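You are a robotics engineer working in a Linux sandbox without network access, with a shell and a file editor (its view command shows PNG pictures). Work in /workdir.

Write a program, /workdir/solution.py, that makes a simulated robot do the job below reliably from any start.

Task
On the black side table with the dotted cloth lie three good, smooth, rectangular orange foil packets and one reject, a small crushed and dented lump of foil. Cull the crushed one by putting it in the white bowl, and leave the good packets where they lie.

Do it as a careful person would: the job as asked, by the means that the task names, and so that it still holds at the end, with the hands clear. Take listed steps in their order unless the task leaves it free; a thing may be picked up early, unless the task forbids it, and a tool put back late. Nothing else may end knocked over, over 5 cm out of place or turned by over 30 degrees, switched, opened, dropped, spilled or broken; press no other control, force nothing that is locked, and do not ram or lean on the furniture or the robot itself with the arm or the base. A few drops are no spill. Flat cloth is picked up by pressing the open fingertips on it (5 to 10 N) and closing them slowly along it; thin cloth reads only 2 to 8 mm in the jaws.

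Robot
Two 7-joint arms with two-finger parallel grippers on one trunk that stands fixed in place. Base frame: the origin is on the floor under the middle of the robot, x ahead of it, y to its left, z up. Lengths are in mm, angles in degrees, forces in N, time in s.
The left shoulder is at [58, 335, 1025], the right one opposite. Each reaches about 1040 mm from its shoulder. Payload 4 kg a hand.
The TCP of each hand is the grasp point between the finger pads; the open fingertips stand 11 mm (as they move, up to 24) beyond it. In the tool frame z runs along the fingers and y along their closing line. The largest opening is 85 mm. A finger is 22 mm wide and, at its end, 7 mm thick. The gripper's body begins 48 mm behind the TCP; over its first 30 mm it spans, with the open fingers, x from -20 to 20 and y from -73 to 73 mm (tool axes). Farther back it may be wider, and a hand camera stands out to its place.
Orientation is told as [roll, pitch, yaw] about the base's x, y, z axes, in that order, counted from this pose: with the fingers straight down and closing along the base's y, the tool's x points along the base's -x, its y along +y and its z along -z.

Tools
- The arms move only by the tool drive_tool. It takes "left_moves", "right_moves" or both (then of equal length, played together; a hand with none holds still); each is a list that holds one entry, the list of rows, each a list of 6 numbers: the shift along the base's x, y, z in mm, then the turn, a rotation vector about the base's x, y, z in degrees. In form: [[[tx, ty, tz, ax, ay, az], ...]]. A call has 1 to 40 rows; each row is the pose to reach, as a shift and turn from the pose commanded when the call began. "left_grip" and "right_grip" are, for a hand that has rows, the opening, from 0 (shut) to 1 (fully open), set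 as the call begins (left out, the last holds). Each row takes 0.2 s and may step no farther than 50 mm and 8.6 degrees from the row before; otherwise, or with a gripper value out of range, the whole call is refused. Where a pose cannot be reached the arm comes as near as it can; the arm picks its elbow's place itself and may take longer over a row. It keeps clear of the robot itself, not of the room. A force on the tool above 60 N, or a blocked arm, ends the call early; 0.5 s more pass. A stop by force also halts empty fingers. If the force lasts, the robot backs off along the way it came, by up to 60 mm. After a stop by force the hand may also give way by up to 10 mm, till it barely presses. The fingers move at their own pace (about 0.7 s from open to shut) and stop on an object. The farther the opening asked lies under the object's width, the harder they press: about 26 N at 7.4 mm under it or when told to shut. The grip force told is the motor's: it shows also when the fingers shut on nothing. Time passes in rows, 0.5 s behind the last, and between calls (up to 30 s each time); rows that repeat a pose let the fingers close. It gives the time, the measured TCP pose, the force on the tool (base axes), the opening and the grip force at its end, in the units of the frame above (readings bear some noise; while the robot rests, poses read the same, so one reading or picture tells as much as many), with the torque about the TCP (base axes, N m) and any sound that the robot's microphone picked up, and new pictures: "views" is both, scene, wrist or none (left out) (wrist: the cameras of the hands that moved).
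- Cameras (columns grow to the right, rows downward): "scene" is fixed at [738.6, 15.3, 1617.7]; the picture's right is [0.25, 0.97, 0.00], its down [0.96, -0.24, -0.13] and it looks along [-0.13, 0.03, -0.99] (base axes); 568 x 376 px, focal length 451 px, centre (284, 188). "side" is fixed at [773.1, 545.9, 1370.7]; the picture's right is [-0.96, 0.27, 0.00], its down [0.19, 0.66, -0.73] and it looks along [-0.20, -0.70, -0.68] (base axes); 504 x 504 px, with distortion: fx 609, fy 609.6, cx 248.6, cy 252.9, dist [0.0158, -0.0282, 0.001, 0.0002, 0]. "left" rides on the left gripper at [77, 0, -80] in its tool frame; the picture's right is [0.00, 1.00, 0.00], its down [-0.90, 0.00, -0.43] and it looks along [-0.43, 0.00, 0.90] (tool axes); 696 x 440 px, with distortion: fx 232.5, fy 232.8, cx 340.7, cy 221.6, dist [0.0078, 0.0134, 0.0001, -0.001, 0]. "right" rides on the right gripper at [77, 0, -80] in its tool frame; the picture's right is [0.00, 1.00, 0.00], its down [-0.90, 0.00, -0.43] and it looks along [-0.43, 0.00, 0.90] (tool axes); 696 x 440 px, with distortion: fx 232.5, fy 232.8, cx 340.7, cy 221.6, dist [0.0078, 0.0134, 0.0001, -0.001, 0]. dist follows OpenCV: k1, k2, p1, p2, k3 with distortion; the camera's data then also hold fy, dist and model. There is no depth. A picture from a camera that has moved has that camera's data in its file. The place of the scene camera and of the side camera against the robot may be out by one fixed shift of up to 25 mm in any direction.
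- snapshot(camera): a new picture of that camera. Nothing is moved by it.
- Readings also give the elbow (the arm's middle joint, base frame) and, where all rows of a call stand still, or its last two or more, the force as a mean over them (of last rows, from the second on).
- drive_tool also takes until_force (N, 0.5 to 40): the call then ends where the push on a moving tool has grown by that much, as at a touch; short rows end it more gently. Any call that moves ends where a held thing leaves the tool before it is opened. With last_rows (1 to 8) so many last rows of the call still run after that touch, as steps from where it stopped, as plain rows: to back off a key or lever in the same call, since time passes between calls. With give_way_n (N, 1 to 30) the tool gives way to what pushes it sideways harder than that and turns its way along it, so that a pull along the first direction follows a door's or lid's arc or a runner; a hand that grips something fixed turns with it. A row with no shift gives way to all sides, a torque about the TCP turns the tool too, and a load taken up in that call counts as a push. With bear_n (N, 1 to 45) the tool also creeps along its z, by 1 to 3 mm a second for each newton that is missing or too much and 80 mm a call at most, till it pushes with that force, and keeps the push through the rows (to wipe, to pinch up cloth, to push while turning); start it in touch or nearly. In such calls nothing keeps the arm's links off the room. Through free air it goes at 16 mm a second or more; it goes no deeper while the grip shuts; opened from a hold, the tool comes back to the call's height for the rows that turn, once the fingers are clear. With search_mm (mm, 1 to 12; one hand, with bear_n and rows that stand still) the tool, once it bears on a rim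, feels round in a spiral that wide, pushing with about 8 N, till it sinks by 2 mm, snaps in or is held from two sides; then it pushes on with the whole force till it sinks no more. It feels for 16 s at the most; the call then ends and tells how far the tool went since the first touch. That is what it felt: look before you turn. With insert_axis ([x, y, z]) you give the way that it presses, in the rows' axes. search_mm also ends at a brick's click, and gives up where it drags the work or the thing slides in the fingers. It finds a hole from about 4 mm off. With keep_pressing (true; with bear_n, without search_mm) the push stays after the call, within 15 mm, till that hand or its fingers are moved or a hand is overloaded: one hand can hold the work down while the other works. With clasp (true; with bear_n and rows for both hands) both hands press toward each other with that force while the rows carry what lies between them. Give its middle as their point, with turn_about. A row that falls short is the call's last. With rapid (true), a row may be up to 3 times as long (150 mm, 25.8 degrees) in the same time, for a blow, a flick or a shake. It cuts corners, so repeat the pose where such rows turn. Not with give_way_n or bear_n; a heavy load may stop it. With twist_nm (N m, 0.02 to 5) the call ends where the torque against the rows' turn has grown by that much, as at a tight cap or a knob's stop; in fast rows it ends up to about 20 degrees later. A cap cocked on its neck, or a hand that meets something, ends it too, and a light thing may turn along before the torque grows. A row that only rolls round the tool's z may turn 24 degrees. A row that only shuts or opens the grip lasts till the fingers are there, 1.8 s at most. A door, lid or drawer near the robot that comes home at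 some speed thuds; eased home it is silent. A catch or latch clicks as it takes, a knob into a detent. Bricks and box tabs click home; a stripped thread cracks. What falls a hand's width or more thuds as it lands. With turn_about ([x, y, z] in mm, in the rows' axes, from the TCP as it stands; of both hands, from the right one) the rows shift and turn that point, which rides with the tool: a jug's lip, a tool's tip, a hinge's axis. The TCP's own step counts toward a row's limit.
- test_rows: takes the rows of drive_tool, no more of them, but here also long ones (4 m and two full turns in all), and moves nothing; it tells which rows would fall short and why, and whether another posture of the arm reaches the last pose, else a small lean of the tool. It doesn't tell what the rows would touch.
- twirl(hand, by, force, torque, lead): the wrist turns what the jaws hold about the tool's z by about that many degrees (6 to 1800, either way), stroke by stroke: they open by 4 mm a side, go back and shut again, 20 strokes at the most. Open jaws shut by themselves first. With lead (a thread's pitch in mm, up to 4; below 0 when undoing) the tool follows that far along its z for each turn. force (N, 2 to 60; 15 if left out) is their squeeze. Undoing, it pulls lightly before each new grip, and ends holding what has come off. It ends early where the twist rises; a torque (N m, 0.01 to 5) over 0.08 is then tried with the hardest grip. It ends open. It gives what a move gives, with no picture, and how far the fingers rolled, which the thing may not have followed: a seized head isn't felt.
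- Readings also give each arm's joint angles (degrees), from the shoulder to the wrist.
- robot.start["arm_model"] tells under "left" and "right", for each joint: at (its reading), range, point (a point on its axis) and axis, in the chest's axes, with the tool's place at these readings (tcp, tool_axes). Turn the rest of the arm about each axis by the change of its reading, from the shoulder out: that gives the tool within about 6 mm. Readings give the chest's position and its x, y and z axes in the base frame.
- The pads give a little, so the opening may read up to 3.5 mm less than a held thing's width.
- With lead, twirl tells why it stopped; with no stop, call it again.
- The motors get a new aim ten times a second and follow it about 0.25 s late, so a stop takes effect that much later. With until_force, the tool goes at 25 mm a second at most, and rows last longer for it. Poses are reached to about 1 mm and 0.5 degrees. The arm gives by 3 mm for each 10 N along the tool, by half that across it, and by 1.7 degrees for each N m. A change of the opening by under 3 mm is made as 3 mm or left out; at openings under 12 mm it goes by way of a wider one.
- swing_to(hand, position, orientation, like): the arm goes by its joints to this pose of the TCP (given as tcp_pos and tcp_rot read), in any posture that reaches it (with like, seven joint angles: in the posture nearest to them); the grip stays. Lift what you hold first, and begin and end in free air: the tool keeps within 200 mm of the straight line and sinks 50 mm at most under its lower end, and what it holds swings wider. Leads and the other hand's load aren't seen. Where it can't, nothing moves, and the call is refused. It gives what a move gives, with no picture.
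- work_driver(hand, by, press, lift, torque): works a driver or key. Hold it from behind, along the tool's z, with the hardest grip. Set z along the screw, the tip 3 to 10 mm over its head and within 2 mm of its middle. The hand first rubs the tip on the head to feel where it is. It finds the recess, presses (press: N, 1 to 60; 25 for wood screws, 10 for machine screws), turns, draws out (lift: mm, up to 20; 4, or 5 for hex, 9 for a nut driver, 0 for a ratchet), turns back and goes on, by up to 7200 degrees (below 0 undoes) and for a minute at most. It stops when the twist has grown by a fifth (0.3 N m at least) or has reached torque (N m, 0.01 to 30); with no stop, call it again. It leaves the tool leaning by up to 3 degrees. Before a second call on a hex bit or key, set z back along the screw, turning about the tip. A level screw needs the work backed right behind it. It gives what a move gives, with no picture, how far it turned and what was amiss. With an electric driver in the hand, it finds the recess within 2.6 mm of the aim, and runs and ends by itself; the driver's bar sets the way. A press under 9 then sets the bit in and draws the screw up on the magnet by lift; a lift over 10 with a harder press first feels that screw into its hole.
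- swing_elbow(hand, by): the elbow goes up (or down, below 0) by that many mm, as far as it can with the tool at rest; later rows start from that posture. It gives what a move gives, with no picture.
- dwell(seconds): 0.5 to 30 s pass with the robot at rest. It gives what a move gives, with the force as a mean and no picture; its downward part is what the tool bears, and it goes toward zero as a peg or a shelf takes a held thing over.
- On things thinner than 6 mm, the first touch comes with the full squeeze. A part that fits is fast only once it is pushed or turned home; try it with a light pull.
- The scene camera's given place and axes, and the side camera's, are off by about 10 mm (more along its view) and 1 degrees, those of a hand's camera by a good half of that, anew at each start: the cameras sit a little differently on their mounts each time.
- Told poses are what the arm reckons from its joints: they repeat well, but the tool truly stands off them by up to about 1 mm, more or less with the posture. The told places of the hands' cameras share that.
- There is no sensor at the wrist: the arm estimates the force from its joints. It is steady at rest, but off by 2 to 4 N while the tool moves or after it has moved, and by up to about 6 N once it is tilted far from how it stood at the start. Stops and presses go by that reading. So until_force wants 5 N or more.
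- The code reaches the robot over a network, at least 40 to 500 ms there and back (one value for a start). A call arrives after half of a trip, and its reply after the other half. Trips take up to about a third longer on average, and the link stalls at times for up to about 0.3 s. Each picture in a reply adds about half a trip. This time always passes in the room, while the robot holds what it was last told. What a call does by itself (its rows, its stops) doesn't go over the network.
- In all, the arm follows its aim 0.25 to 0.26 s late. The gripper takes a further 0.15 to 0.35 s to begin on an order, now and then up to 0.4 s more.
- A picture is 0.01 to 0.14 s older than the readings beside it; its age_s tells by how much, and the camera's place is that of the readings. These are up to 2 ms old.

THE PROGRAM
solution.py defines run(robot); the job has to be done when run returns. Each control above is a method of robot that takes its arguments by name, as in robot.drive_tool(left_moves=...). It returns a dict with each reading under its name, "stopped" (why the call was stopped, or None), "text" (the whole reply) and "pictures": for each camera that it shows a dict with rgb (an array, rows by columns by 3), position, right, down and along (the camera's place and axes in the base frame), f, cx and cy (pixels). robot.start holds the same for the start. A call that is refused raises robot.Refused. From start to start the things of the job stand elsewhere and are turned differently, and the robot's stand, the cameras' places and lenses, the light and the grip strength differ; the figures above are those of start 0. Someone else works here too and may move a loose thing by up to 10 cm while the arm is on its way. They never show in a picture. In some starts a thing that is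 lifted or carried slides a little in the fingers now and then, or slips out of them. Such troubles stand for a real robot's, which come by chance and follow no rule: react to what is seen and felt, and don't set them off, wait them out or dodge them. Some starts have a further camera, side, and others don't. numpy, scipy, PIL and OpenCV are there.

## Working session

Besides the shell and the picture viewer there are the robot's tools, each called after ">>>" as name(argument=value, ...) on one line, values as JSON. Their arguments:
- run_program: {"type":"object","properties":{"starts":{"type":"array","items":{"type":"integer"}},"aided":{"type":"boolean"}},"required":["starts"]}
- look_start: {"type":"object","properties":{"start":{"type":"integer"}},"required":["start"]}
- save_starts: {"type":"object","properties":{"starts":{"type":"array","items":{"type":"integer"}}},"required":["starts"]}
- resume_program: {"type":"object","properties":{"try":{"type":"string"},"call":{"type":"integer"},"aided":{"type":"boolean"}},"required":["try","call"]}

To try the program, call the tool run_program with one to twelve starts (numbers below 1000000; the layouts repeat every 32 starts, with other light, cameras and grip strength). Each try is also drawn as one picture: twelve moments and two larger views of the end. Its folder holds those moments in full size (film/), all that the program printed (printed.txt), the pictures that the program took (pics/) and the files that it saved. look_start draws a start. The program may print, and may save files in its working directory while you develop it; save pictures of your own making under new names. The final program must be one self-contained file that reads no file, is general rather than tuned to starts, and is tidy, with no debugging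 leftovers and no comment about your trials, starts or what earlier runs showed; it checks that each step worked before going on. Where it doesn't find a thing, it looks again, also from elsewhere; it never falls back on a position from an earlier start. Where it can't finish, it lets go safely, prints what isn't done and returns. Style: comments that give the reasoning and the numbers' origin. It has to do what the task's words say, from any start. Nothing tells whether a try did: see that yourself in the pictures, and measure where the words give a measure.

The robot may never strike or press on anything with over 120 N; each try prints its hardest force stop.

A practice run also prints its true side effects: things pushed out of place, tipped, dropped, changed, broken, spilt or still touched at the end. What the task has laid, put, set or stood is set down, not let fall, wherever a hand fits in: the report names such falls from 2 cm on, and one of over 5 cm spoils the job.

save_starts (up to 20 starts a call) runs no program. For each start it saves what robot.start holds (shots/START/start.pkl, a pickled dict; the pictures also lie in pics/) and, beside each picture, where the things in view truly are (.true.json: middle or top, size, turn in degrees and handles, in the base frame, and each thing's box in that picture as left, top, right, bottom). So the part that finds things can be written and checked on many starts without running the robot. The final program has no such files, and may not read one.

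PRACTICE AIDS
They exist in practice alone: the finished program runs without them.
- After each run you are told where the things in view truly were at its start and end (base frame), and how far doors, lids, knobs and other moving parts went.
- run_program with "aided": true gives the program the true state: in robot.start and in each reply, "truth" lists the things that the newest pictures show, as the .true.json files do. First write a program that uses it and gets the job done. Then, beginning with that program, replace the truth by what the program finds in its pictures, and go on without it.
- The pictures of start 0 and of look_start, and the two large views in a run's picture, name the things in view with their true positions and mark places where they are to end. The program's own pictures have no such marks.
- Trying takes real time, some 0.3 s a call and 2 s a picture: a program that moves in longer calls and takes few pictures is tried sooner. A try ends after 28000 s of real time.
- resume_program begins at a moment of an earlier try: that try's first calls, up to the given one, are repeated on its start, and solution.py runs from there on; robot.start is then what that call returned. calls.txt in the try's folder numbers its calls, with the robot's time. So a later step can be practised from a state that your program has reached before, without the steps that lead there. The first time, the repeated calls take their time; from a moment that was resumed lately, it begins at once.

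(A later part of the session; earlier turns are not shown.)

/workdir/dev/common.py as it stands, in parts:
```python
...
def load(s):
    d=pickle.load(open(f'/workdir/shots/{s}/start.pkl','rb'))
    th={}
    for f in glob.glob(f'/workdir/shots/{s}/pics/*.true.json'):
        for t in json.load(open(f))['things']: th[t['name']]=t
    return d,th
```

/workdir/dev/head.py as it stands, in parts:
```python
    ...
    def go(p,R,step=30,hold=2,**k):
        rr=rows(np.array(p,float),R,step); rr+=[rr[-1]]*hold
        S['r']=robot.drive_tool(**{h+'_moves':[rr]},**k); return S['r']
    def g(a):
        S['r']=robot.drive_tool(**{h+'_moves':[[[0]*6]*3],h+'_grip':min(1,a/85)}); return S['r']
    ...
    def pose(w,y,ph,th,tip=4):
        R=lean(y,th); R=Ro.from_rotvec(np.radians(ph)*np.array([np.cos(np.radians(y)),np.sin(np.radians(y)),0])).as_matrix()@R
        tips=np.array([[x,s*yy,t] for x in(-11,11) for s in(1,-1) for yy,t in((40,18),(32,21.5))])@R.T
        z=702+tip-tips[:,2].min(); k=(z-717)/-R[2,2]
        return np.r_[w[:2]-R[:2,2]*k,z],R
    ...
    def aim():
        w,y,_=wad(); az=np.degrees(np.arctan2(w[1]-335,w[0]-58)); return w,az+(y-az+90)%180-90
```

```bash
cd /workdir/runs; for d in 00[5-9]_start3 01[0-4]_start3 01[5-8]_start25 020*; do echo "== $d"; head -c 1300 $d/printed.txt; echo; done
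```

```text
== 005_start3
50.4 3.6
84.8 0.0
{'name': 'crumpled foil wad', 'centre': [860.0, 113.0, 717.0], 'size': [79.0, 52.0, 30.0], 'yaw': -16.0, 'tilt': 0, 'foot_top_z': [702.0, 732.0]}

== 006_start3
52 52.4 0.0 52.4 0.1
51.5 51.6 0.4 51.6 0.8
51 51.6 0.2 51.6 0.6
50.5 51.2 0.8 51.2 1.2
50 50.8 1.4 50.8 1.8
49.5 50.8 2.2 50.8 1.7
49 59.2 0.1 49.2 0.1
48.5 49.2 0.1 49.2 0.1
48 48.4 0.5 48.4 0.6
47.5 48.0 1.3 48.0 2.1
47 48.0 1.6 48.0 2.1
50 50.4 0.0 50.4 0.1
51 51.6 0.0 51.6 0.1

== 007_start3
52 (26.5, 56.4, 0.1, None, []) (28.1, 52.4, 0.0, None, []) (29.8, 52.4, 0.1, None, [])
51.5 (31.1, 56.4, 0.1, None, []) (32.7, 51.6, 0.4, None, []) (34.5, 51.6, 0.8, None, [])
51 (36.0, 56.4, 0.0, None, []) (37.6, 51.6, 0.2, None, []) (39.3, 51.6, 0.6, None, [])
50.5 (40.9, 56.4, 0.1, None, []) (42.6, 51.2, 0.8, None, []) (44.4, 51.2, 1.2, None, [])
50 (46.1, 56.0, 0.1, None, []) (47.9, 50.8, 1.4, None, []) (49.6, 50.8, 1.8, None, [])
49.5 (51.2, 56.8, 0.1, None, []) (53.0, 50.8, 1.8, None, []) (54.7, 50.8, 1.7, None, [])
49 (56.2, 56.4, 0.0, None, []) (58.5, 56.8, 1.4, 'stopped in row 3 (left hand): the held thing left the tool; the commanded pose is now the measured one', ['stopped in row 3 (left hand): the held thing left the tool; the commanded pose is now the measured one']) (60.2, 49.2, 0.1, None, [])
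48.5 (61.8, 56.0, 0.1, None, []) (63.6, 49.2, 0.2, None, []) (65.3, 49.2, 0.1, None, [])

== 008_start3
49 (26.5, 56.4, 0.1, None) (28.1, 50.8, 2.6, None) (29.8, 50.8, 2.9, None)
49 (31.6, 56.4, 0.1, None) (33.3, 50.8, 2.4, None) (35.1, 50.8, 2.5, None)
49 (36.6, 56.4, 0.0, None) (38.2, 50.8, 1.9, None) (39.9, 50.8, 2.7, None)
49.5 (41.5, 56.4, 0.1, None) (43.2, 50.8, 2.6, None) (45.0, 50.8, 2.3, None)
49.5 (46.8, 56.4, 0.1, None) (48.5, 50.8, 2.1, None) (50.3, 50.8, 2.4, None)
49.5 (51.8, 56.4, 0.1, None) (53.6, 50.8, 2.5, None) (55.3, 50.8, 2.6, None)
49.5 (56.9, 56.4, 0.0, None) (58.6, 50.8, 1.7, None) (60.4, 50.8, 2.7, None)
49.5 (62.1, 56.4, 0.1, None) (63.9, 50.8, 2.1, None) (65.7, 50.8, 1.9, None)
49.5 (67.4, 56.4, 0.0, None) (69.0, 50.8, 2.7, None) (70.7, 50.8, 2.7, None)
49.5 (72.3, 56.4, 0.0, None) (74.0, 50.8, 2.7, None) (75.8, 50.8, 2.2, None)
49.5 (77.4, 56.4, 0.0, None) (79.1, 50.8, 1.8, None) (80.9, 50.8, 2.0, None)
49.5 (82.7, 56.4, 0.0, None) (84.4, 50.8, 2.5, None) (86.2, 50.8, 2.3, None)

== 009_start3
46.5 (26.5, 56.4, 0.1, None) (28.2, 48.8, 4.6, None) (33.0, 48.8, 4.5, None)
50.5 (34.8, 56.0, 0.0, None) (36.3, 51.2, 0.0, None) (41.1, 51.2, 0.0, None)
47.5 (42.6, 56.0, 0.0, None) (44.8, 50.0, 1.4, 'stopped in row 3 (left hand): the held thing left the tool; the commanded pose is now the measured one') (49.5, 48.0, 1.1, None)

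== 010_start3
52.4 49.3 50.8/2.6 50.8/2.0 50.8/2.4 50.8/1.9 50.8/2.3 50.8/2.8 50.8/3.1 50.8/2.2 50.8/2.0 50.8/2.4 50.8/2.0 50.8/2.5 50.8/2.6 50.8/2.4 50.8/1.5 50.8/2.4 50.8/2.2 50.8/2.4 50.8/2.6 50.8/2.4 50.8/2.3 50.8/2.2 50.8/2.8 50.8/2.2 50.8/2.1 50.8/2.1 50.8/2.3 50.8/2.0 50.8/2.4 50.8/1.9 50.8/2.3 50.8/1.3 50.8/3.3 50.8/2.5 50.8/2.4 50.8/1.8 50.8/2.6 50.8/2.0 50.8/2.7 50.8/2.5
52.9 49.8 50.0/0.0! 50.0/0.0 50.0/0.0 50.0/0.0 50.0/0.0 50.0/0.1 50.0/0.0 50.0/0.1 50.0/0.0 50.0/0.0 50.0/0.1 50.0/0.1 50.0/0.0 50.0/0.1 50.0/0.0 50.0/0.1 50.0/0.1 50.0/0.0 50.0/0.1 50.0/0.1
56 49.5 50.0/0.1 50.0/0.1 50.0/0.0 50.0/0.1 50.0/0.1 50.0/0.1 50.0/0.0 50.0/0.0 50.0/0.0 50.0/0.1 50.0/0.0 50.0/0.1 50.0/0.0 50.0/0.0 50.0/0.1 50.0/0.2 50.0/0.1 50.0/0.0 50.0/0.1 50.0/0.0 50.0/0.0 50.0/0.0 50.0/0.1 50.0/0.0 50.0/0.0 50.0/0.1 50.0/0.1 50.0/0.0 50.0/0.0 50.0/0.0 50.0/0.1 50.0/0.1 50.0/0.0 50.0/0.1 50.0/0.1 50.0/0.1 50.0/0.1 50.0/0.0 50.0/0.0 50.0/0.1

== 011_start3
{'name': 'crumpled foil wad', 'centre': [864.0, 112.0, 717.0], 'size': [79.0, 52.0, 30.0], 'yaw': -16.0, 'tilt': 0, 'foot_top_z': [702.0, 732.0]}
{'name': 'crumpled foil wad', 'centre': [869.0, 111.0, 717.0], 'size': [79.0, 52.0, 30.0], 'yaw': -17.0, 'tilt': 0, 'foot_top_z': [702.0, 732.0]}
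{'name': 'crumpled foil wad', 'centre': [874.0, 109.0, 717.0], 'size': [79.0, 52.0, 30.0], 'yaw': -17.0, 'tilt': 0, 'foot_top_z': [702.0, 732.0]}
{'name': 'crumpled foil wad', 'centre': [878.0, 107.0, 717.0], 'size': [79.0, 52.0, 30.0], 'yaw': -17.0, 'tilt': 0, 'foot_top_z': [702.0, 732.0]}
{'name': 'crumpled foil wad', 'centre': [883.0, 106.0, 717.0], 'size': [79.0, 52.0, 30.0], 'yaw': -17.0, 'tilt': 0, 'foot_top_z': [702.0, 732.0]}
{'name': 'crumpled foil wad', 'centre': [888.0, 104.0, 717.0], 'size': [79.0, 52.0, 30.0], 'yaw': -17.0, 'tilt': 0, 'foot_top_z': [702.0, 732.0]}

== 012_start3
72 55.87 49.95 open 56.4 None close 323.6 2.2 44.8 10.0 stopped in row 3 (left hand): the held thing left  then 50.0 0.0 [0.1, 0.7, 0.2] [860.3, 112.9, 729.6]
73 51.88 47.7 open 53.2 None close 328.0 1.8 48.0 0.1  then 48.0 0.1 [0.1, 0.6, 0.1] [860.3, 113.0, 729.5]
74 51.91 45.03 open 52.0 None close 332.4 1.7 45.6 0.5  then 45.6 0.7 [0.0, 0.6, 0.2] [860.3, 113.0, 729.6]
82 48.99 43.9 open 49.6 None close 370.7 2.2 45.2 0.1 stopped in row 3 (left hand): the held thing left  then 45.2 0.1 [0.3, 0.6, -0.7] [864.8, 111.6, 729.6]
83 47.76 41.72 open 48.4 None close 375.1 1.8 42.4 0.2  then 42.4 0.1 [0.4, 0.5, -0.8] [864.8, 111.6, 729.5]
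84 45.32 39.03 open 45.2 None close 379.5 1.8 39.6 0.6  then 39.6 0.4 [0.4, 0.5, -0.8] [864.8, 111.6, 729.6]
90 39.94 36.81 open 39.2 None close 406.4 1.5 38.8 4.1  then 38.8 4.5 [0.7, 0.5, 0.8] [865.0, 111.5, 729.8]
91 45.12 39.21 open 45.2 None close 411.2 1.8 39.6 0.2  then 39.6 0.5 [-1.7, 2.2, -1.1] [864.7, 111.6, 729.5]
92 42.08 37.88 open 42.4 None close 415.9 2.1 48.0 0.0 stopped in row 3 (left hand): the held thing left  then 37.6 0.1 [-2.2, 1.4, -0.3] [864.6, 111.7, 729.4]
93 40.88 35.29 open 40.8 None close 420.2 1.7 35.6 0.1  then 35.6 0.1 [-2.1, 1.5, -0.4] [864.6, 111.8, 729.4]
96 38.39 33.64 open 38.0 None close 434.4 2.2 43.2 0.2 stopped
== 013_start3
52.2 4 F 0.05 sd 0.05 open 52.40
51.8 6 F 0.08 sd 0.04 open 52.40
51.4 12 F 0.06 sd 0.06 open 51.60
51.0 16 F 0.44 sd 0.44 open 51.48
50.8 16 F 0.64 sd 0.33 open 51.43
50.6 20 F 0.66 sd 0.44 open 51.32
48.9 30 F 2.32 sd 0.29 open 50.80
EVENT 48.6 14 48.4 0.0

== 014_start3
EVENT 10 gap3 W 51.7 o 52.7 a 49.7 53.2 0.0 False | 49.6 0.0 True {'gap3': 6, 'touch3': 5}
29 W 46.34
EVENT 38 gap3 W 46.2 o 46.8 a 43.8 47.2 0.1 False | 44.0 14.9 False {'gap3': 20, 'touch3': 19}
EVENT 42 gap3 W 40.6 o 41.2 a 38.2 41.6 0.0 False | 39.6 1.8 True {'gap3': 22, 'touch3': 21}
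EVENT 43 touch3 W 39.6 o 39.1 a 36.1 39.6 0.9 False | 38.8 6.1 False {'gap3': 22, 'touch3': 22}
EVENT 45 touch3 W 39.3 o 38.9 a 35.8 39.6 0.9 False | 38.8 6.9 False {'gap3': 23, 'touch3': 23}
EVENT 56 gap3 W 40.5 o 41.4 a 38.3 42.0 0.0 False | 42.0 1.4 True {'gap3': 29, 'touch3': 28}
59 W 36.14
EVENT 62 gap3 W 36.1 o 36.7 a 33.6 37.2 0.1 False | 42.8 0.1 True {'gap3': 32, 'touch3': 31}
{'gap3': 32, 'touch3': 31}

== 015_start25
shut 0.0 17.3
floor [697.9, -30.9, 733.6] [0.0, 0.0, 1.0] stopped in row 18 (right hand): the force on the tool changed by as much as was asked; the commanded pose now lies on the row's line, as far along as the tool got
38 0 [(30.6, 2.2, 0, 40.3, 0.0), (30.1, 3.1, 0, 39.7, 0.0)]
42 0 [(33.1, 0.9, 0, 42.7, 0.0), (34.4, 3.1, 0, 43.2, 0.0)]
48 0 [(34.9, 0.0, 0, 48.2, 0.0), (40.5, 2.2, 0, 49.4, 0.0)]
56 0 [(37.9, 0.0, 0, 55.7, 0.0), (46.6, 5.4, 1, 57.1, 0.0)]
64 0 [(42.3, 0.0, 0, 64.1, 0.0), (50.8, 4.5, 0, 64.7, 0.0)]
74 0 [(44.2, 0.0, 0, 73.3, 0.0), (55.1, 6.7, 2, 75.1, 0.0)]
84 0 [(48.9, 0.0, 0, 83.8, 0.0), (58.7, 7.1, 3, 85.0, 0.0)]
90 0 [(54.1, 0.0, 0, 89.8, 0.0), (64.7, 3.1, 0, 91.7, 0.0)]
34 1 [(7.4, 3.6, 1, 35.4, 60.8), (7.2, 4.5, 0, 35.2, 60.5)]
40 1 [(12.9, 2.2, 1, 41.2, 60.5), (11.1, 4.5, 0, 40.5, 60.5)]
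48 1 [(18.2, 1.3, 0, 49.1, 60.5), (17.3, 2.2, 1, 48.3, 59.9)]
56 1 [(20.3, 5.8, 0, 56.7, 60.5), (20.9, 4.9, 1, 57.2, 60.5)]
64 1 [(23.6, 5.8, 1, 64.3, 60.5), (24.6, 5.3, 3, 63.6, 59.9)]
72 1 [(27.2, 8.5, 2, 72.2, 60.5), (26.8, 8.5, 2, 72.6, 60.5)]
Traceback (most recent call last):
== 016_start25
(0, 0, 20) ['51.5:51.6/0.6', '50.8:51.6/0.4', '45.9:45.9/0.8'] turn 0.0 0 grip 44.8/3.0 lift 44.8/3.3 8s 44.8/3.6 dz 10.0 turn 0.0 tilt 1 down 44.8/3.1
(5, 0, 20) ['44.7:45.1/0.8'] turn 4.0 0 grip 44.0/3.7 lift 44.0/3.9 8s 44.0/3.8 dz 8.0 turn 4.0 tilt 0 down 44.0/4.0
(-5, 0, 20) ['44.0:44.8/1.0'] turn -5.0 0 grip 42.9/4.2 lift 42.9/5.0 8s 42.9/4.5 dz 8.0 turn -5.0 tilt 0 down 42.9/4.0
(10, 0, 20) ['43.5:44.0/1.1'] turn 7.0 0 grip 42.9/4.3 lift 42.9/4.5 8s 42.9/4.4 dz 10.0 turn 7.0 tilt 0 down 42.9/4.6
(-10, 0, 20) ['43.5:43.5/0.8'] turn -10.0 0 grip 42.4/5.0 lift 42.4/5.0 8s 42.4/4.7 dz 9.0 turn -10.0 tilt 0 down 42.4/4.9
(20, 0, 20) ['43.2:43.5/0.3'] turn 19.0 0 grip 42.4/3.9 lift 42.4/4.4 8s 42.4/4.1 dz 9.0 turn 20.0 tilt 0 down 42.4/4.1
(-20, 0, 20) ['50.9:50.8/0.5', '43.9:43.2/0.4'] turn -20.0 0 grip 42.4/3.5 lift 42.4/2.9 8s 42.4/3.6 dz 9.0 turn -20.0 tilt 0 down 42.4/3.7
(35, 0, 20) ['44.5:44.8/0.8', '43.8:44.0/1.1'] turn 31.0 0 grip 40.5/0.0 lift 41.3/0.6 8s 41.3/0.7 dz 9.0 turn 34.0 tilt 0 down 41.3/0.9
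(-35, 0, 20) ['47.3:47.2/0.4', '40.3:41.3/0.7'] turn -35.0 0 grip 39.7/6.0 lift 39.7/5.8 8s 39.7/5.7 dz 9.0 turn -35.0 tilt 1 down 39.7/5.9
(0, 8, 20) [] turn 0.0 0 grip 39.2/5.9 lift 39.2/6.3 8s 39.2/6.0 dz 10.0 turn 0.0 tilt 0 down 39.2/5.6
(0, -8, 20) ['40.7:40.5/0.3']
== 017_start25
55.0: 58.3/0.0 55.1/0.1
54.3: 58.3/0.2 54.3/0.1
53.6: 57.2/0.1 54.3/0.0
52.9: 57.2/0.1 53.2/0.1
52.2: 56.4/0.0 52.4/0.1
51.5: 55.1/0.0 51.3/0.1
50.8: 54.3/0.1 51.3/0.1
50.1: 54.3/0.1 50.5/0.0
49.4: 53.2/0.2 49.1/0.1
48.7: 52.4/0.0 49.1/0.0
48.0: 52.4/0.0 48.3/0.2
47.3: 51.3/0.1 47.2/0.1
46.6: 50.5/0.1 46.4/0.1
45.9: 49.1/0.0 46.4/0.1
45.2: 49.1/0.0 45.1/0.1

== 018_start25
55.0: 58.3/0.0 55.1/0.1
54.3: 58.3/0.2 54.3/0.1
53.6: 57.2/0.1 54.3/0.0
52.9: 57.2/0.1 53.2/0.1
52.2: 56.4/0.0 52.4/0.1
51.5: 55.1/0.0 51.6/0.0
50.8: 54.3/0.1 51.6/0.1
50.1: 54.8/0.1 50.5/0.1!
49.4: 53.7/0.1 49.7/0.1
48.7: 52.4/0.0 48.3/0.1
48.0: 51.3/0.0 48.3/0.2
47.3: 51.3/0.1 47.2/0.0
46.6: 50.5/0.0 46.4/0.1
45.9: 49.1/0.1 46.4/0.1
45.2: 49.1/0.3 45.6/0.6 45.6/0.6

== 020_start0
56.3/0.1 52.4/0.0 50.4/4.6
EVENT 2 S 56.3/0.1 53.2/0.0 45.6/16.9! 48.7/0.2
3 [4.6, 3.0, 16.9] [4.6, 3.0, 16.9]

== 020_start17
56.3/0.2 52.4/0.0 49.7/4.0
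EVENT 1 U 56.3/0.0 53.3/0.0 48.4/0.1! 48.4/0.0
2 [4.0, 0.1] [4.0, 0.1]

== 020_start24
56.4/0.0 52.4/0.1 50.3/3.1
EVENT 1 U 56.1/0.1 52.7/0.1 49.0/0.1! 49.0/0.1
2 [3.1, 0.1] [3.1, 0.1]

== 020_start25
56.4/0.1 53.2/0.1 50.5/4.6
EVENT 2 S 55.9/0.0 53.2/0.2 49.7/0.5! 49.1/1.0
3 [4.6, 2.6, 0.5] [4.6, 2.6, 0.5]

== 020_start29
56.3/0.0 52.4/0.0 50.4/4.4
EVENT 3 U 56.1/0.1 53.2/0.1 49.3/0.4! 48.8/0.6
4 [4.4, 3.7, 4.1, 0.4] [4.4, 3.7, 4.1, 0.4]

== 020_start4
56.4/0.0 52.4/0.0 50.3/4.8
EVENT 4 S 56.1/0.1 53.0/0.2 42.8/9.1! 48.3/0.1
5 [4.8, 3.0, 3.3, 3.4] [4.8, 3.0, 3.3, 3.4, 9.1]
```

```bash
cd /workdir/runs; for d in 019_*; do echo "== $d"; head -c 500 $d/printed.txt; echo; sed -n '3,5p' $d/calls.txt | cut -c1-160; done; cat 003_start3/calls.txt | cut -c1-110 | head -30
```

```text
== 019_start0
EVENT 5 B 47.9/0.0! 47.9/0.1
A 3 49.6/4.9 47.9/1.4 48.4/2.0 ... 49.6/4.9 47.9/1.4 48.4/2.0 F [1.4 2.  4.9]
B 3 49.6/4.7 48.4/1.3 47.9/0.0! ... 49.6/4.7 48.4/1.3 47.9/0.0! F [0.  1.3 4.7]

3 9.9 s snapshot
4 12.6 s drive_tool
5 12.7 s snapshot
== 019_start15
EVENT 55 B 47.1/0.1! 47.1/0.1
A 28 49.3/4.7 49.3/3.7 49.3/4.5 ... 48.7/3.6 48.7/4.1 48.7/3.8 F [3.4 4.1 4.8]
B 28 49.3/4.0 49.3/4.4 48.7/4.7 ... 48.7/5.2 48.7/3.1 47.1/0.1! F [0.1 4.  5.2]

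3 9.2 s snapshot
4 12.1 s drive_tool
5 12.2 s snapshot
== 019_start17
EVENT 19 B 47.2/0.1! 47.2/0.1
A 10 48.8/4.0 48.8/4.0 48.8/4.0 ... 48.8/3.9 48.8/4.2 48.4/2.2 F [2.2 4.  4.8]
B 10 48.8/3.7 48.8/4.2 48.8/4.1 ... 48.8/4.0 48.1/4.4 47.2/0.1! F [0.1 4.  4.4]

3 10.1 s snapshot
4 13.1 s drive_tool
5 13.4 s snapshot
== 019_start24
EVENT 11 B 56.8/1.6! 47.6/0.0
A 6 49.0/3.7 49.6/3.4 49.3/3.5 ... 49.0/3.6 49.0/2.5 49.0/2.6 F [2.5 3.4 3.7]
B 6 49.3/2.6 49.0/4.1 49.3/3.0 ... 49.0/2.4 49.0/2.4 56.8/1.6! F [1.6 2.5 4.1]

3 10.5 s snapshot
4 13.0 s drive_tool
5 13.2 s snapshot
== 019_start25
EVENT 0 A 48.1/0.1! 48.1/0.1
A 1 48.1/0.1! ... 48.1/0.1! F [0.1 0.1 0.1]
B 0  ...  F 

3 10.8 s snapshot
4 14.1 s drive_tool
5 14.3 s snapshot
== 019_start29
EVENT 18 A 53.7/1.7! 48.0/0.6
A 10 49.3/4.7 49.9/4.5 49.3/4.1 ... 49.3/3.2 49.5/4.0 53.7/1.7! F [1.7 3.2 4.7]
B 9 49.3/3.0 49.3/4.4 49.3/3.2 ... 49.3/3.3 49.3/3.1 49.5/2.8 F [2.8 3.3 4.4]

3 8.8 s snapshot
4 11.4 s drive_tool
5 11.5 s snapshot
== 019_start35
EVENT 14 A 47.7/0.1! 47.7/0.1
A 8 49.2/4.5 49.6/3.6 49.2/3.2 ... 49.2/2.8 48.8/3.8 47.7/0.1! F [0.1 3.4 4.5]
B 7 49.2/4.5 49.2/3.9 49.2/4.4 ... 48.8/4.5 49.2/4.4 49.2/2.8 F [2.8 4.4 4.5]

3 10.2 s snapshot
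4 13.3 s drive_tool
5 13.5 s snapshot
== 019_start4
EVENT 4 A 57.5/0.2! 47.3/0.8
A 3 49.6/4.6 49.3/4.8 57.5/0.2! ... 49.6/4.6 49.3/4.8 57.5/0.2! F [0.2 4.6 4.8]
B 2 49.6/3.8 49.6/3.5 ... 49.6/3.8 49.6/3.5 F [3.5 3.6 3.8]

3 9.4 s snapshot
4 12.4 s drive_tool
5 12.5 s snapshot
1 7.7 s swing_to
2 8.0 s test_rows
3 8.2 s test_rows
4 8.4 s test_rows
5 8.7 s test_rows
6 8.9 s test_rows
7 9.2 s test_rows
8 9.4 s test_rows
9 9.7 s test_rows
10 9.9 s test_rows
11 10.2 s test_rows
12 10.4 s test_rows
13 10.7 s test_rows
14 10.9 s test_rows
15 11.2 s test_rows
16 11.4 s test_rows
17 11.7 s test_rows
18 11.9 s test_rows
19 12.1 s test_rows
20 14.3 s drive_tool
21 16.1 s drive_tool
22 17.8 s drive_tool
23 21.8 s drive_tool
24 23.6 s drive_tool
25 25.1 s drive_tool
26 26.7 s drive_tool
27 28.4 s drive_tool
28 30.0 s drive_tool
29 32.0 s drive_tool
30 34.6 s drive_tool
```

```bash
cd /workdir; cp dev/head.py solution.py; cat >> solution.py <<'EOF'
    rng=np.random.default_rng(1)
    w,y=aim(); p,R=pose(w,y,0,28); go(p-R[:,2]*70,R); w,y=aim();  p,R=pose(w,y,0,28); go(p-R[:,2]*70,R,left_grip=66/85); go(p,R,step=12)
    t=robot.test_rows(left_moves=[[[0,0,1,0,0,0]]]); print(list(t.keys()))
    poll=(lambda:robot.test_rows(left_moves=[[[0,0,1,0,0,0]]])) if 'left_opening' in t else (lambda:robot.snapshot(camera='scene'))
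    W=51.5; n=0
    for i in range(14):
        go(p+np.r_[rng.uniform(-1,1,2),0],R,hold=0,left_grip=(W+4)/85)
        g(W+4)
        a=W-2.2
        t0=S['r']['clock']
        r=S['r']=robot.drive_tool(left_moves=[[[0,0,.3,0,0,0]]],left_grip=a/85)
        L=[r]
        while L[-1]['clock']<t0+2.6: L.append(poll())
        kick=max(x['left_opening'] for x in L[2:])>W+3 or max(x['left_finger_force'] for x in L)>7
        if kick or i==0: print(i,'ask',round(a,1),' '.join(f"{x['clock']-t0:.1f}:{x['left_opening']}/{x['left_finger_force']}" for x in L))
        if kick:
            n+=1
            if n>=3: break
            W-=4
    print(i)
    g(64); go(p-R[:,2]*70,R)
EOF
```

```text
(no output)
```

>>> run_program(starts=[0], aided=true)

```text
start 0: the program crashed; ended at 20 s after 12 calls; force stops 0; side effects: foil wad is still touched; picture: runs/021_start0/film.png
truly, at the start (base frame, mm): crumpled foil wad middle [813.0, 161.0, 717.0], turned 173.0 degrees; rag bowl middle [768.0, -61.0, 736.0], turned 125.0 degrees
truly, at the end (base frame, mm): crumpled foil wad middle [813.0, 161.0, 717.0], turned 173.0 degrees; rag bowl middle [768.0, -61.0, 736.0], turned 125.0 degrees; gold foil packet middle [1000.0, 139.0, 713.0], turned -90.0 degrees; gold foil packet middle [800.0, 369.0, 713.0], turned 0.0 degrees; gold foil packet middle [1000.0, 339.0, 713.0], turned -70.0 degrees
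['stopped', 'text', 'every row is in reach', 'truth', 'pictures']
Traceback (most recent call last):
  File "solution.py", line 48, in run
    while L[-1]['clock']<t0+2.6: L.append(poll())
          ~~~~~^^^^^^^^^
KeyError: 'clock'
```

```bash
cd /workdir; cp dev/head.py solution.py; cat >> solution.py <<'EOF'
    rng=np.random.default_rng(1)
    w,y=aim(); p,R=pose(w,y,0,28); go(p-R[:,2]*70,R); w,y=aim();  p,R=pose(w,y,0,28); go(p-R[:,2]*70,R,left_grip=66/85); go(p,R,step=12)
    W=51.5; n=0
    for i in range(24):
        go(p+np.r_[rng.uniform(-1,1,2),0],R,hold=0,left_grip=(W+4)/85)
        g(W+4)
        a=W-2.2
        t0=S['r']['clock']
        r=S['r']=robot.drive_tool(left_moves=[[[0,0,.3,0,0,0]]],left_grip=a/85)
        L=[r]
        while L[-1]['clock']<t0+2.8: L.append(robot.dwell(seconds=.5))
        kick=L[-1]['left_finger_force']<.7 or max(x['left_finger_force'] for x in L)>7
        if kick or i==0: print(i,t0,'ask',round(a,1),' '.join(f"{x['clock']-t0:.1f}:{x['left_opening']}/{x['left_finger_force']}" for x in L))
        if kick: break
    print(i)
    g(64); go(p-R[:,2]*70,R)
EOF
```

```text
(no output)
```

>>> run_program(starts=[0], aided=true)

```text
start 0: the program ran to its end; ended at 161 s after 129 calls; force stops 0; side effects: none; picture: runs/022_start0/film.png
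truly, at the start (base frame, mm): crumpled foil wad middle [813.0, 161.0, 717.0], turned 173.0 degrees; rag bowl middle [768.0, -61.0, 736.0], turned 125.0 degrees
truly, at the end (base frame, mm): crumpled foil wad middle [817.0, 161.0, 717.0], turned 174.0 degrees; rag bowl middle [768.0, -61.0, 736.0], turned 125.0 degrees; gold foil packet middle [800.0, 369.0, 713.0], turned 0.0 degrees; gold foil packet middle [1000.0, 139.0, 713.0], turned -90.0 degrees; gold foil packet middle [1000.0, 339.0, 713.0], turned -70.0 degrees
0 18.8 ask 49.3 1.2:50.7/2.5 2.3:50.7/3.0 3.4:50.7/2.8
23
```

```bash
cd /workdir; cp dev/head.py solution.py; cat >> solution.py <<'EOF'
    rng=np.random.default_rng(int(robot.start['left_tcp_pos'][0]*10))
    w,y=aim(); p,R=pose(w,y,0,28); go(p-R[:,2]*70,R); w,y=aim();  p,R=pose(w,y,0,28); go(p-R[:,2]*70,R,left_grip=66/85); go(p,R,step=12)
    out=[]
    for i in range(30):
        if i%15==14: w,y=aim()
        p,R=pose(w+np.r_[rng.uniform(-1.5,1.5,2),0],y+rng.uniform(-2,2),0,28)
        go(p,R,hold=0)
        r0=g(56); r1=g(52.6)
        t0=S['r']['clock']
        r=S['r']=robot.drive_tool(left_moves=[[[0,0,.3,0,0,0]]],left_grip=48.6/85)
        L=[r]
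        while L[-1]['clock']<t0+2.8: L.append(robot.dwell(seconds=.5))
        kick=L[-1]['left_finger_force']<1 or max(x['left_finger_force'] for x in L)>7 or r['stopped']
        if kick or i==0: print(i,t0,' '.join(f"{x['clock']-t0:.1f}:{f(x)}" for x in L))
        if kick: break
        g(64)
    print(i)
    g(64); go(p-R[:,2]*70,R)
EOF
```

```text
(no output)
```

>>> run_program(starts=[0,4,24], aided=true)

```text
start 0: the program ran to its end; ended at 130 s after 98 calls; force stops 0; side effects: none; picture: runs/023_start0/film.png
truly, at the start (base frame, mm): crumpled foil wad middle [813.0, 161.0, 717.0], turned 173.0 degrees; rag bowl middle [768.0, -61.0, 736.0], turned 125.0 degrees
truly, at the end (base frame, mm): crumpled foil wad middle [815.0, 162.0, 717.0], turned 173.0 degrees; rag bowl middle [768.0, -61.0, 736.0], turned 125.0 degrees; gold foil packet middle [800.0, 369.0, 713.0], turned 0.0 degrees; gold foil packet middle [1000.0, 139.0, 713.0], turned -90.0 degrees; gold foil packet middle [1000.0, 339.0, 713.0], turned -70.0 degrees
0 19.9 1.3:50.4/4.4 2.4:50.4/4.5 3.5:50.4/4.3
12 123.9 2.0:51.2/1.7! 3.1:49.3/1.8
12

start 4: the program ran to its end; ended at 52 s after 35 calls; force stops 0; side effects: foil wad broken; picture: runs/023_start4/film.png
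truly, at the start (base frame, mm): crumpled foil wad middle [854.0, 103.0, 717.0], turned 0.0 degrees; rag bowl middle [865.0, -147.0, 736.0], turned 179.0 degrees
truly, at the end (base frame, mm): crumpled foil wad middle [856.0, 102.0, 717.0], turned -1.0 degrees; rag bowl middle [865.0, -147.0, 736.0], turned 179.0 degrees; gold foil packet middle [884.0, 280.0, 713.0], turned 0.0 degrees; gold foil packet middle [1084.0, 50.0, 713.0], turned -90.0 degrees; gold foil packet middle [1084.0, 250.0, 713.0], turned -70.0 degrees
0 19.4 1.3:50.3/3.9 2.4:50.3/3.9 3.4:50.3/3.9
3 45.5 2.0:46.9/20.1 3.1:49.3/0.0
3

start 24: the program ran to its end; ended at 36 s after 22 calls; force stops 0; side effects: none; picture: runs/023_start24/film.png
truly, at the start (base frame, mm): crumpled foil wad middle [748.0, 267.0, 717.0], turned 16.0 degrees; rag bowl middle [890.0, -35.0, 736.0], turned -117.0 degrees
truly, at the end (base frame, mm): crumpled foil wad middle [749.0, 267.0, 717.0], turned 17.0 degrees; rag bowl middle [890.0, -35.0, 736.0], turned -117.0 degrees; gold foil packet middle [800.0, 443.0, 713.0], turned 0.0 degrees; gold foil packet middle [1000.0, 213.0, 713.0], turned -90.0 degrees; gold foil packet middle [1000.0, 413.0, 713.0], turned -70.0 degrees
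0 20.5 1.3:50.3/3.4 2.5:50.3/3.3 3.6:50.3/3.2
1 29.5 1.1:50.0/5.1 2.2:49.6/0.0 3.4:49.3/0.1
1
```

```bash
cd /workdir; tail -9 runs/023_start24/calls.txt; cat > solution.py <<'EOF'
import pickle
def run(robot):
    L=[robot.snapshot(camera='left') for i in range(12)]
    print(L[0].keys(), L[0]['pictures']['left'].keys()); print(L[0]['text'][:300])
    pickle.dump(L,open('snaps.pkl','wb'))
    for x in L: print([(t['centre'],t['size'],t['yaw']) for t in x['truth'] if 'wad' in t['name']])
    r=robot.dwell(seconds=.5); print(r['clock'],r['left_opening'],r['left_finger_force'])
EOF
```

```text
14 25.8 s drive_tool
15 26.6 s drive_tool
16 28.3 s drive_tool
17 29.5 s drive_tool
18 30.6 s drive_tool
19 31.7 s dwell
20 32.9 s dwell
21 34.5 s drive_tool
22 36.1 s drive_tool
```

>>> resume_program(try="023_start24", call=18, aided=true)

```text
start 24: the program ran to its end; ended at 34 s after 13 calls; force stops 0; side effects: foil wad is still touched; picture: runs/024_start24/film.png
truly, at the start (base frame, mm): crumpled foil wad middle [748.0, 267.0, 717.0], turned 16.0 degrees; rag bowl middle [890.0, -35.0, 736.0], turned -117.0 degrees
truly, at the end (base frame, mm): crumpled foil wad middle [749.0, 267.0, 717.0], turned 17.0 degrees; rag bowl middle [890.0, -35.0, 736.0], turned -117.0 degrees; gold foil packet middle [800.0, 443.0, 713.0], turned 0.0 degrees; gold foil packet middle [1000.0, 213.0, 713.0], turned -90.0 degrees; gold foil packet middle [1000.0, 413.0, 713.0], turned -70.0 degrees
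dict_keys(['stopped', 'text', 'taken', 'truth', 'pictures']) dict_keys(['position', 'right', 'down', 'along', 'f', 'cx', 'cy', 'fy', 'dist', 'model', 'age_s', 'rgb'])
taken
[([748.0, 267.0, 717.0], [79.0, 52.0, 30.0], 16.0)]
[([748.0, 267.0, 717.0], [79.0, 52.0, 30.0], 16.0)]
[([748.0, 267.0, 717.0], [79.0, 52.0, 30.0], 17.0)]
[([748.0, 267.0, 717.0], [79.0, 52.0, 30.0], 17.0)]
[([748.0, 267.0, 717.0], [79.0, 52.0, 30.0], 17.0)]
[([749.0, 266.0, 717.0], [79.0, 52.0, 30.0], 17.0)]
[([749.0, 266.0, 717.0], [79.0, 52.0, 30.0], 17.0)]
[([749.0, 267.0, 717.0], [79.0, 52.0, 30.0], 17.0)]
[([749.0, 267.0, 717.0], [79.0, 52.0, 30.0], 17.0)]
[([749.0, 267.0, 717.0], [79.0, 52.0, 30.0], 17.0)]
[([749.0, 267.0, 717.0], [79.0, 52.0, 30.0], 17.0)]
[([749.0, 267.0, 717.0], [79.0, 52.0, 30.0], 17.0)]
34.3 49.3 0.4
```

```bash
cd /workdir; python3 - <<'EOF'
import pickle,cv2,numpy as np
L=pickle.load(open('runs/024_start24/snaps.pkl','rb'))
ims=[x['pictures']['left']['rgb'][200:380,230:460,::-1] for x in L]
ims=[cv2.resize(i,None,fx=1.5,fy=1.5) for i in ims]
cv2.imwrite('dev/a.png',np.vstack([np.hstack(ims[i:i+4]) for i in (0,4,8)]))
print([x['pictures']['left']['age_s'] for x in L])
EOF
cat runs/024_start24/calls.txt | tail -14
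```

```text
[0.082, 0.078, 0.098, 0.084, 0.094, 0.103, 0.08, 0.099, 0.086, 0.105, 0.082, 0.091]
18 30.6 s drive_tool
19 30.7 s snapshot
20 30.9 s snapshot
21 31.2 s snapshot
22 31.4 s snapshot
23 31.6 s snapshot
24 31.8 s snapshot
25 32.0 s snapshot
26 32.2 s snapshot
27 32.5 s snapshot
28 32.7 s snapshot
29 32.9 s snapshot
30 33.1 s snapshot
31 34.3 s dwell
```

View /workdir/dev/a.png

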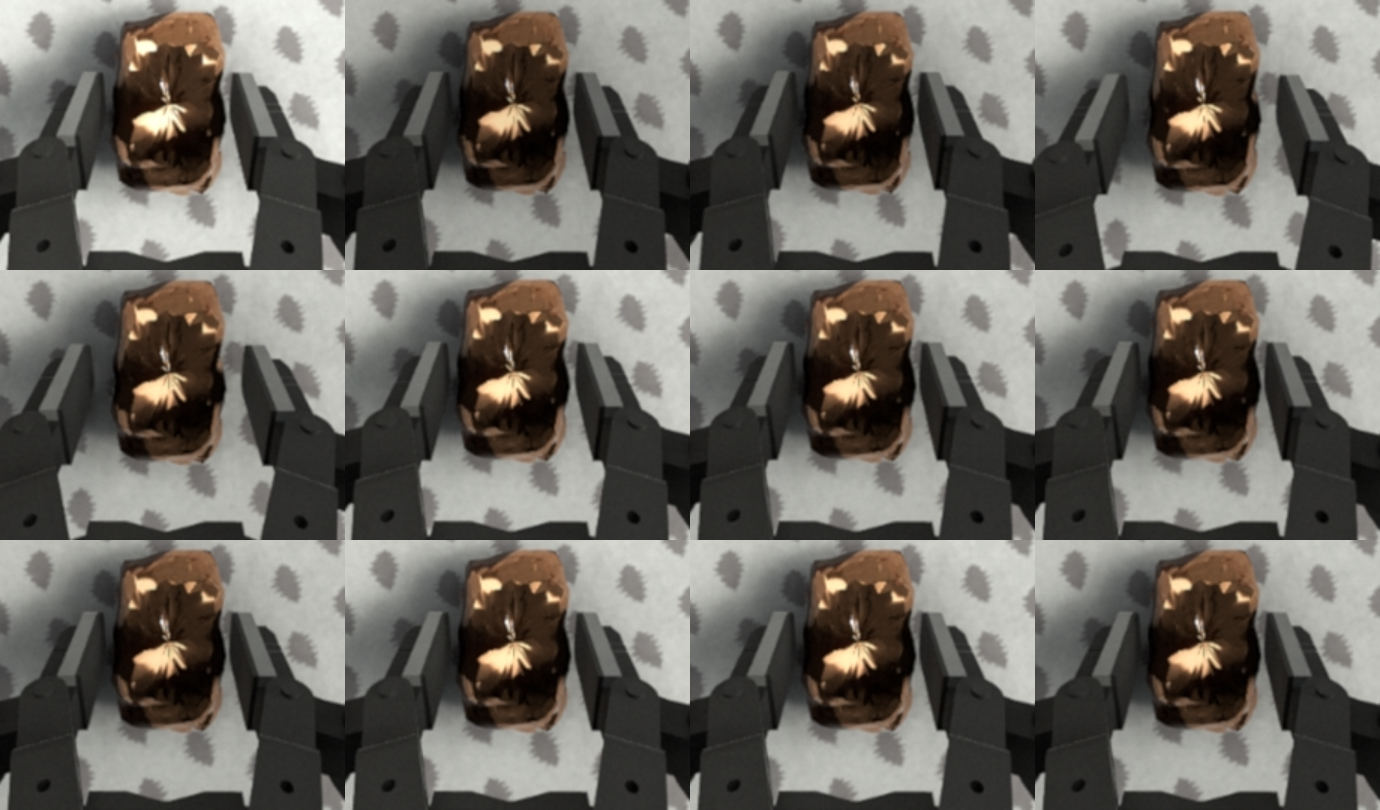

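```bash
cd /workdir; python3 - <<'EOF'
import pickle,cv2,numpy as np
L=pickle.load(open('runs/024_start24/snaps.pkl','rb'))
for x in L:
    g=x['pictures']['left']['rgb'].astype(float).mean(2)
    row=g[340:352].mean(0); c=343; th=(row[c]+40)/2
    l=c
    while row[l]>th: l-=1
    r=c
    while row[r]>th: r+=1
    L_=l+(th-row[l])/(row[l+1]-row[l]); R_=r-(th-row[r])/(row[r-1]-row[r])
    row=g[260:266].mean(0)
    print(round(R_-L_,1), round((R_+L_)/2,1))
EOF
```

```text
119.6 340.6
116.6 340.9
115.1 341.0
139.1 340.0
140.2 340.0
119.8 340.4
117.6 340.6
117.6 340.6
117.6 340.6
117.7 340.6
117.7 340.6
117.6 340.6
```

```bash
cd /workdir; cp dev/head.py solution.py; cat >> solution.py <<'EOF'
    rng=np.random.default_rng(int(robot.start['left_tcp_pos'][0]*10))
    w,y=aim(); p,R=pose(w,y,0,28); go(p-R[:,2]*70,R); w,y=aim();  p,R=pose(w,y,0,28); go(p-R[:,2]*70,R,left_grip=66/85); go(p,R,step=12)
    log=[]; W=51.5; nk=0; lost=False
    for i in range(150):
        if i%25==24: w,y=aim()
        p,R=pose(w+np.r_[rng.uniform(-1,1,2),0],y+rng.uniform(-2,2),0,28,tip=4+(51.5-W)*.1)
        pre=W+rng.choice([3,5,12])
        r0=go(p,R,hold=3,left_grip=pre/85)
        d=rng.uniform(1.8,3.0) if nk==0 else rng.uniform(.8,4.)
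        a=W-d
        r=S['r']=robot.drive_tool(left_moves=[[[0]*6]*8],left_grip=a/85)
        F=r['left_finger_force']; o=r['left_opening']; kick=bool(r['stopped']) or F>9
        log.append((i,nk,W,pre,a,o,F,kick,r['clock']-r0['clock']))
        if kick:
            r=robot.dwell(seconds=1); nk+=1
            if r['left_finger_force']>.4: W=r['left_opening']+.28*r['left_finger_force']
            else: W=a+.5
        elif F<.35: W=min(W,a+.5)
        else: W=.5*W+.5*(o+.28*min(F,3))
        if W<33: break
    pickle.dump(log,open('log.pkl','wb'))
    print(i,nk,W)
    g(64); go(p-R[:,2]*70,R)
EOF
```

```text
(no output)
```

>>> run_program(starts=[0,4,24,29,17,35], aided=true)

```text
start 0: the program ran to its end; ended at 228 s after 117 calls; force stops 0; side effects: foil wad broken; picture: runs/025_start0/film.png
truly, at the start (base frame, mm): crumpled foil wad middle [813.0, 161.0, 717.0], turned 173.0 degrees; rag bowl middle [768.0, -61.0, 736.0], turned 125.0 degrees
truly, at the end (base frame, mm): crumpled foil wad middle [815.0, 161.0, 717.0], turned 168.0 degrees; rag bowl middle [768.0, -61.0, 736.0], turned 125.0 degrees; gold foil packet middle [800.0, 369.0, 713.0], turned 0.0 degrees; gold foil packet middle [1000.0, 139.0, 713.0], turned -90.0 degrees; gold foil packet middle [1000.0, 339.0, 713.0], turned -70.0 degrees
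50 4 32.666827634216745

start 4: the program ran to its end; ended at 249 s after 128 calls; force stops 0; side effects: foil wad broken; picture: runs/025_start4/film.png
truly, at the start (base frame, mm): crumpled foil wad middle [854.0, 103.0, 717.0], turned 0.0 degrees; rag bowl middle [865.0, -147.0, 736.0], turned 179.0 degrees
truly, at the end (base frame, mm): crumpled foil wad middle [874.0, 105.0, 717.0], turned -2.0 degrees; rag bowl middle [865.0, -147.0, 736.0], turned 179.0 degrees; gold foil packet middle [884.0, 280.0, 713.0], turned 0.0 degrees; gold foil packet middle [1084.0, 50.0, 713.0], turned -90.0 degrees; gold foil packet middle [1084.0, 250.0, 713.0], turned -70.0 degrees
55 5 32.82946171262853

start 24: the program ran to its end; ended at 111 s after 55 calls; force stops 0; side effects: foil wad broken; picture: runs/025_start24/film.png
truly, at the start (base frame, mm): crumpled foil wad middle [748.0, 267.0, 717.0], turned 16.0 degrees; rag bowl middle [890.0, -35.0, 736.0], turned -117.0 degrees
truly, at the end (base frame, mm): crumpled foil wad middle [752.0, 268.0, 717.0], turned 18.0 degrees; rag bowl middle [890.0, -35.0, 736.0], turned -117.0 degrees; gold foil packet middle [800.0, 443.0, 713.0], turned 0.0 degrees; gold foil packet middle [1000.0, 213.0, 713.0], turned -90.0 degrees; gold foil packet middle [1000.0, 413.0, 713.0], turned -70.0 degrees
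20 4 32.39897695283882

start 29: the program ran to its end; ended at 134 s after 71 calls; force stops 0; side effects: foil wad broken; picture: runs/025_start29/film.png
truly, at the start (base frame, mm): crumpled foil wad middle [829.0, 182.0, 717.0], turned 161.0 degrees; rag bowl middle [865.0, -92.0, 736.0], turned 13.0 degrees
truly, at the end (base frame, mm): crumpled foil wad middle [835.0, 183.0, 717.0], turned 162.0 degrees; rag bowl middle [865.0, -92.0, 736.0], turned 13.0 degrees; gold foil packet middle [808.0, 330.0, 714.0], turned 0.0 degrees; gold foil packet middle [1008.0, 100.0, 713.0], turned -90.0 degrees; gold foil packet middle [1008.0, 300.0, 713.0], turned -70.0 degrees
27 5 32.588390404675174

start 17: the program ran to its end; ended at 154 s after 73 calls; force stops 0; side effects: foil wad broken; picture: runs/025_start17/film.png
truly, at the start (base frame, mm): crumpled foil wad middle [843.0, 277.0, 717.0], turned 179.0 degrees; rag bowl middle [740.0, 24.0, 736.0], turned -139.0 degrees
truly, at the end (base frame, mm): crumpled foil wad middle [848.0, 278.0, 717.0], turned -180.0 degrees; rag bowl middle [740.0, 24.0, 736.0], turned -139.0 degrees; gold foil packet middle [809.0, 368.0, 714.0], turned 0.0 degrees; gold foil packet middle [1000.0, 344.0, 713.0], turned -70.0 degrees; gold foil packet middle [1000.0, 144.0, 713.0], turned -90.0 degrees
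29 3 32.9877046973323

start 35: the program ran to its end; ended at 204 s after 99 calls; force stops 0; side effects: foil wad broken; picture: runs/025_start35/film.png
truly, at the start (base frame, mm): crumpled foil wad middle [860.0, 113.0, 717.0], turned -16.0 degrees; rag bowl middle [940.0, -48.0, 736.0], turned 113.0 degrees
truly, at the end (base frame, mm): crumpled foil wad middle [877.0, 107.0, 717.0], turned -16.0 degrees; rag bowl middle [940.0, -48.0, 736.0], turned 113.0 degrees; gold foil packet middle [1019.0, 230.0, 713.0], turned 0.0 degrees; gold foil packet middle [1219.0, 200.0, 713.0], turned -70.0 degrees; gold foil packet middle [1219.0, 0.0, 713.0], turned -90.0 degrees
41 5 32.46909253151638
```

```bash
cd /workdir; python3 - <<'EOF'
import pickle,glob,numpy as np
A=[]
for f in sorted(glob.glob('runs/025_*/log.pkl')):
    L=pickle.load(open(f,'rb')); print(f[9:16],' '.join((f"[K{W-a:.1f} p{pre-W:.0f}]" if k else f"{W-a:.1f}:{F}") for i,nk,W,pre,a,o,F,k,t in L[:26]))
    A+=[(nk,W-a,pre-W,F,k) for i,nk,W,pre,a,o,F,k,t in L]
A=np.array(A,float)
for lo in np.arange(.5,4,.5):
    m=(A[:,1]>=lo)&(A[:,1]<lo+.5); print(lo,int(A[m,4].sum()),m.sum(), np.round(np.median(A[m&(A[:,4]==0),3]),1))
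for p in(3,5,12):
    m=abs(A[:,2]-p)<.1; print(p,int(A[m,4].sum()),m.sum())
EOF
```

```text
start0/ 2.0:3.3 2.2:2.8 2.8:4.0 2.4:2.8 [K2.6 p5] 2.0:0.0 1.9:1.3 2.9:4.0 3.8:4.1 2.4:3.8 2.8:2.6 2.7:3.0 0.8:0.2 3.6:5.5 [K1.2 p12] 3.3:0.0 2.4:1.9 2.3:2.2 3.2:4.3 1.1:1.5 1.7:2.0 2.7:3.4 3.0:5.0 [K2.0 p3] 1.8:0.1 2.8:1.4
start17 3.0:4.6 3.0:4.1 2.1:3.8 [K2.2 p5] 3.2:0.1 2.6:0.0 3.0:2.0 2.8:3.8 1.0:0.1 2.3:2.9 2.2:2.8 1.4:2.0 2.6:4.9 3.0:4.4 1.2:2.5 2.1:3.3 1.0:1.5 3.3:7.2 3.1:5.1 2.9:4.7 3.6:6.7 3.2:5.0 [K3.1 p12] 3.3:1.0 2.4:1.9 2.0:3.2
start24 2.6:3.2 [K1.9 p5] 0.9:0.0 1.3:0.1 1.8:0.0 2.0:0.0 1.8:1.1 3.7:3.7 3.8:3.5 3.4:4.4 1.6:1.8 [K2.3 p3] 1.8:1.2 [K2.1 p3] 3.8:0.0 1.9:1.6 1.6:2.2 3.1:6.6 1.4:1.7 [K1.9 p3] 3.2:0.2
start29 2.5:3.4 [K1.8 p5] 1.7:0.1 1.0:0.1 4.0:0.1 1.7:2.7 3.7:6.9 1.7:2.2 2.3:3.3 [K2.7 p5] [K2.3 p3] 3.8:7.1 3.3:7.9 2.7:4.8 2.7:3.6 3.6:6.1 2.8:3.8 [K1.7 p5] 3.7:0.1 0.8:0.1 3.8:4.9 2.6:3.8 3.1:6.1 3.0:4.4 3.3:5.7 [K2.2 p5]
start35 2.5:4.0 2.0:2.7 2.0:2.9 2.6:4.0 2.3:3.1 1.9:2.2 2.3:3.5 [K2.8 p3] 2.2:0.1 3.3:3.5 1.4:1.7 3.7:5.5 [K2.8 p5] 2.7:1.4 2.0:1.5 1.0:0.5 1.5:1.0 2.6:3.3 2.7:5.2 2.1:2.9 1.0:0.7 [K2.1 p12] 3.7:0.0 1.0:0.7 3.0:5.8 3.4:5.5
start4/ 2.4:2.6 2.4:2.8 2.6:3.5 2.1:2.2 2.8:4.2 2.9:3.4 2.0:3.2 2.7:4.0 [K2.9 p5] 3.7:4.9 2.7:4.0 3.2:5.1 3.5:4.7 1.1:1.2 1.0:0.5 1.5:2.3 1.9:2.4 2.2:2.6 1.8:2.4 [K1.6 p3] 3.5:0.0 3.6:2.4 1.9:0.2 2.2:3.6 1.8:3.3 3.5:4.2
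0.5 0 13 0.1
1.0 2 20 1.6
1.5 7 38 1.6
2.0 11 45 2.9
2.5 5 43 3.8
3.0 1 39 5.0
3.5 0 30 5.2
3 11 83
5 10 74
12 5 71
```

```bash
cd /workdir; cp dev/head.py solution.py; cat >> solution.py <<'EOF'
    rng=np.random.default_rng(int(robot.start['left_tcp_pos'][0]*10+robot.start['pictures']['scene']['rgb'].sum()))
    w,y=aim(); p,R=pose(w,y,0,28); go(p-R[:,2]*70,R); w,y=aim();  p,R=pose(w,y,0,28); go(p-R[:,2]*70,R,left_grip=66/85)
    p,R=pose(w+np.r_[rng.uniform(-3,3,2),0],y+rng.uniform(-4,4),0,28); go(p,R,step=12)
    a=round(rng.uniform(44.5,47.3),1)
    r=S['r']=robot.drive_tool(left_moves=[[[0]*6]*8],left_grip=a/85)
    r1=go(p+[0,0,30],R); r2=robot.dwell(seconds=8); go(p,R,step=10)
    print('ASK',a,f(r),f(r1),f(r2))
    g(64); go(p-R[:,2]*70,R)
EOF
```

```text
(no output)
```

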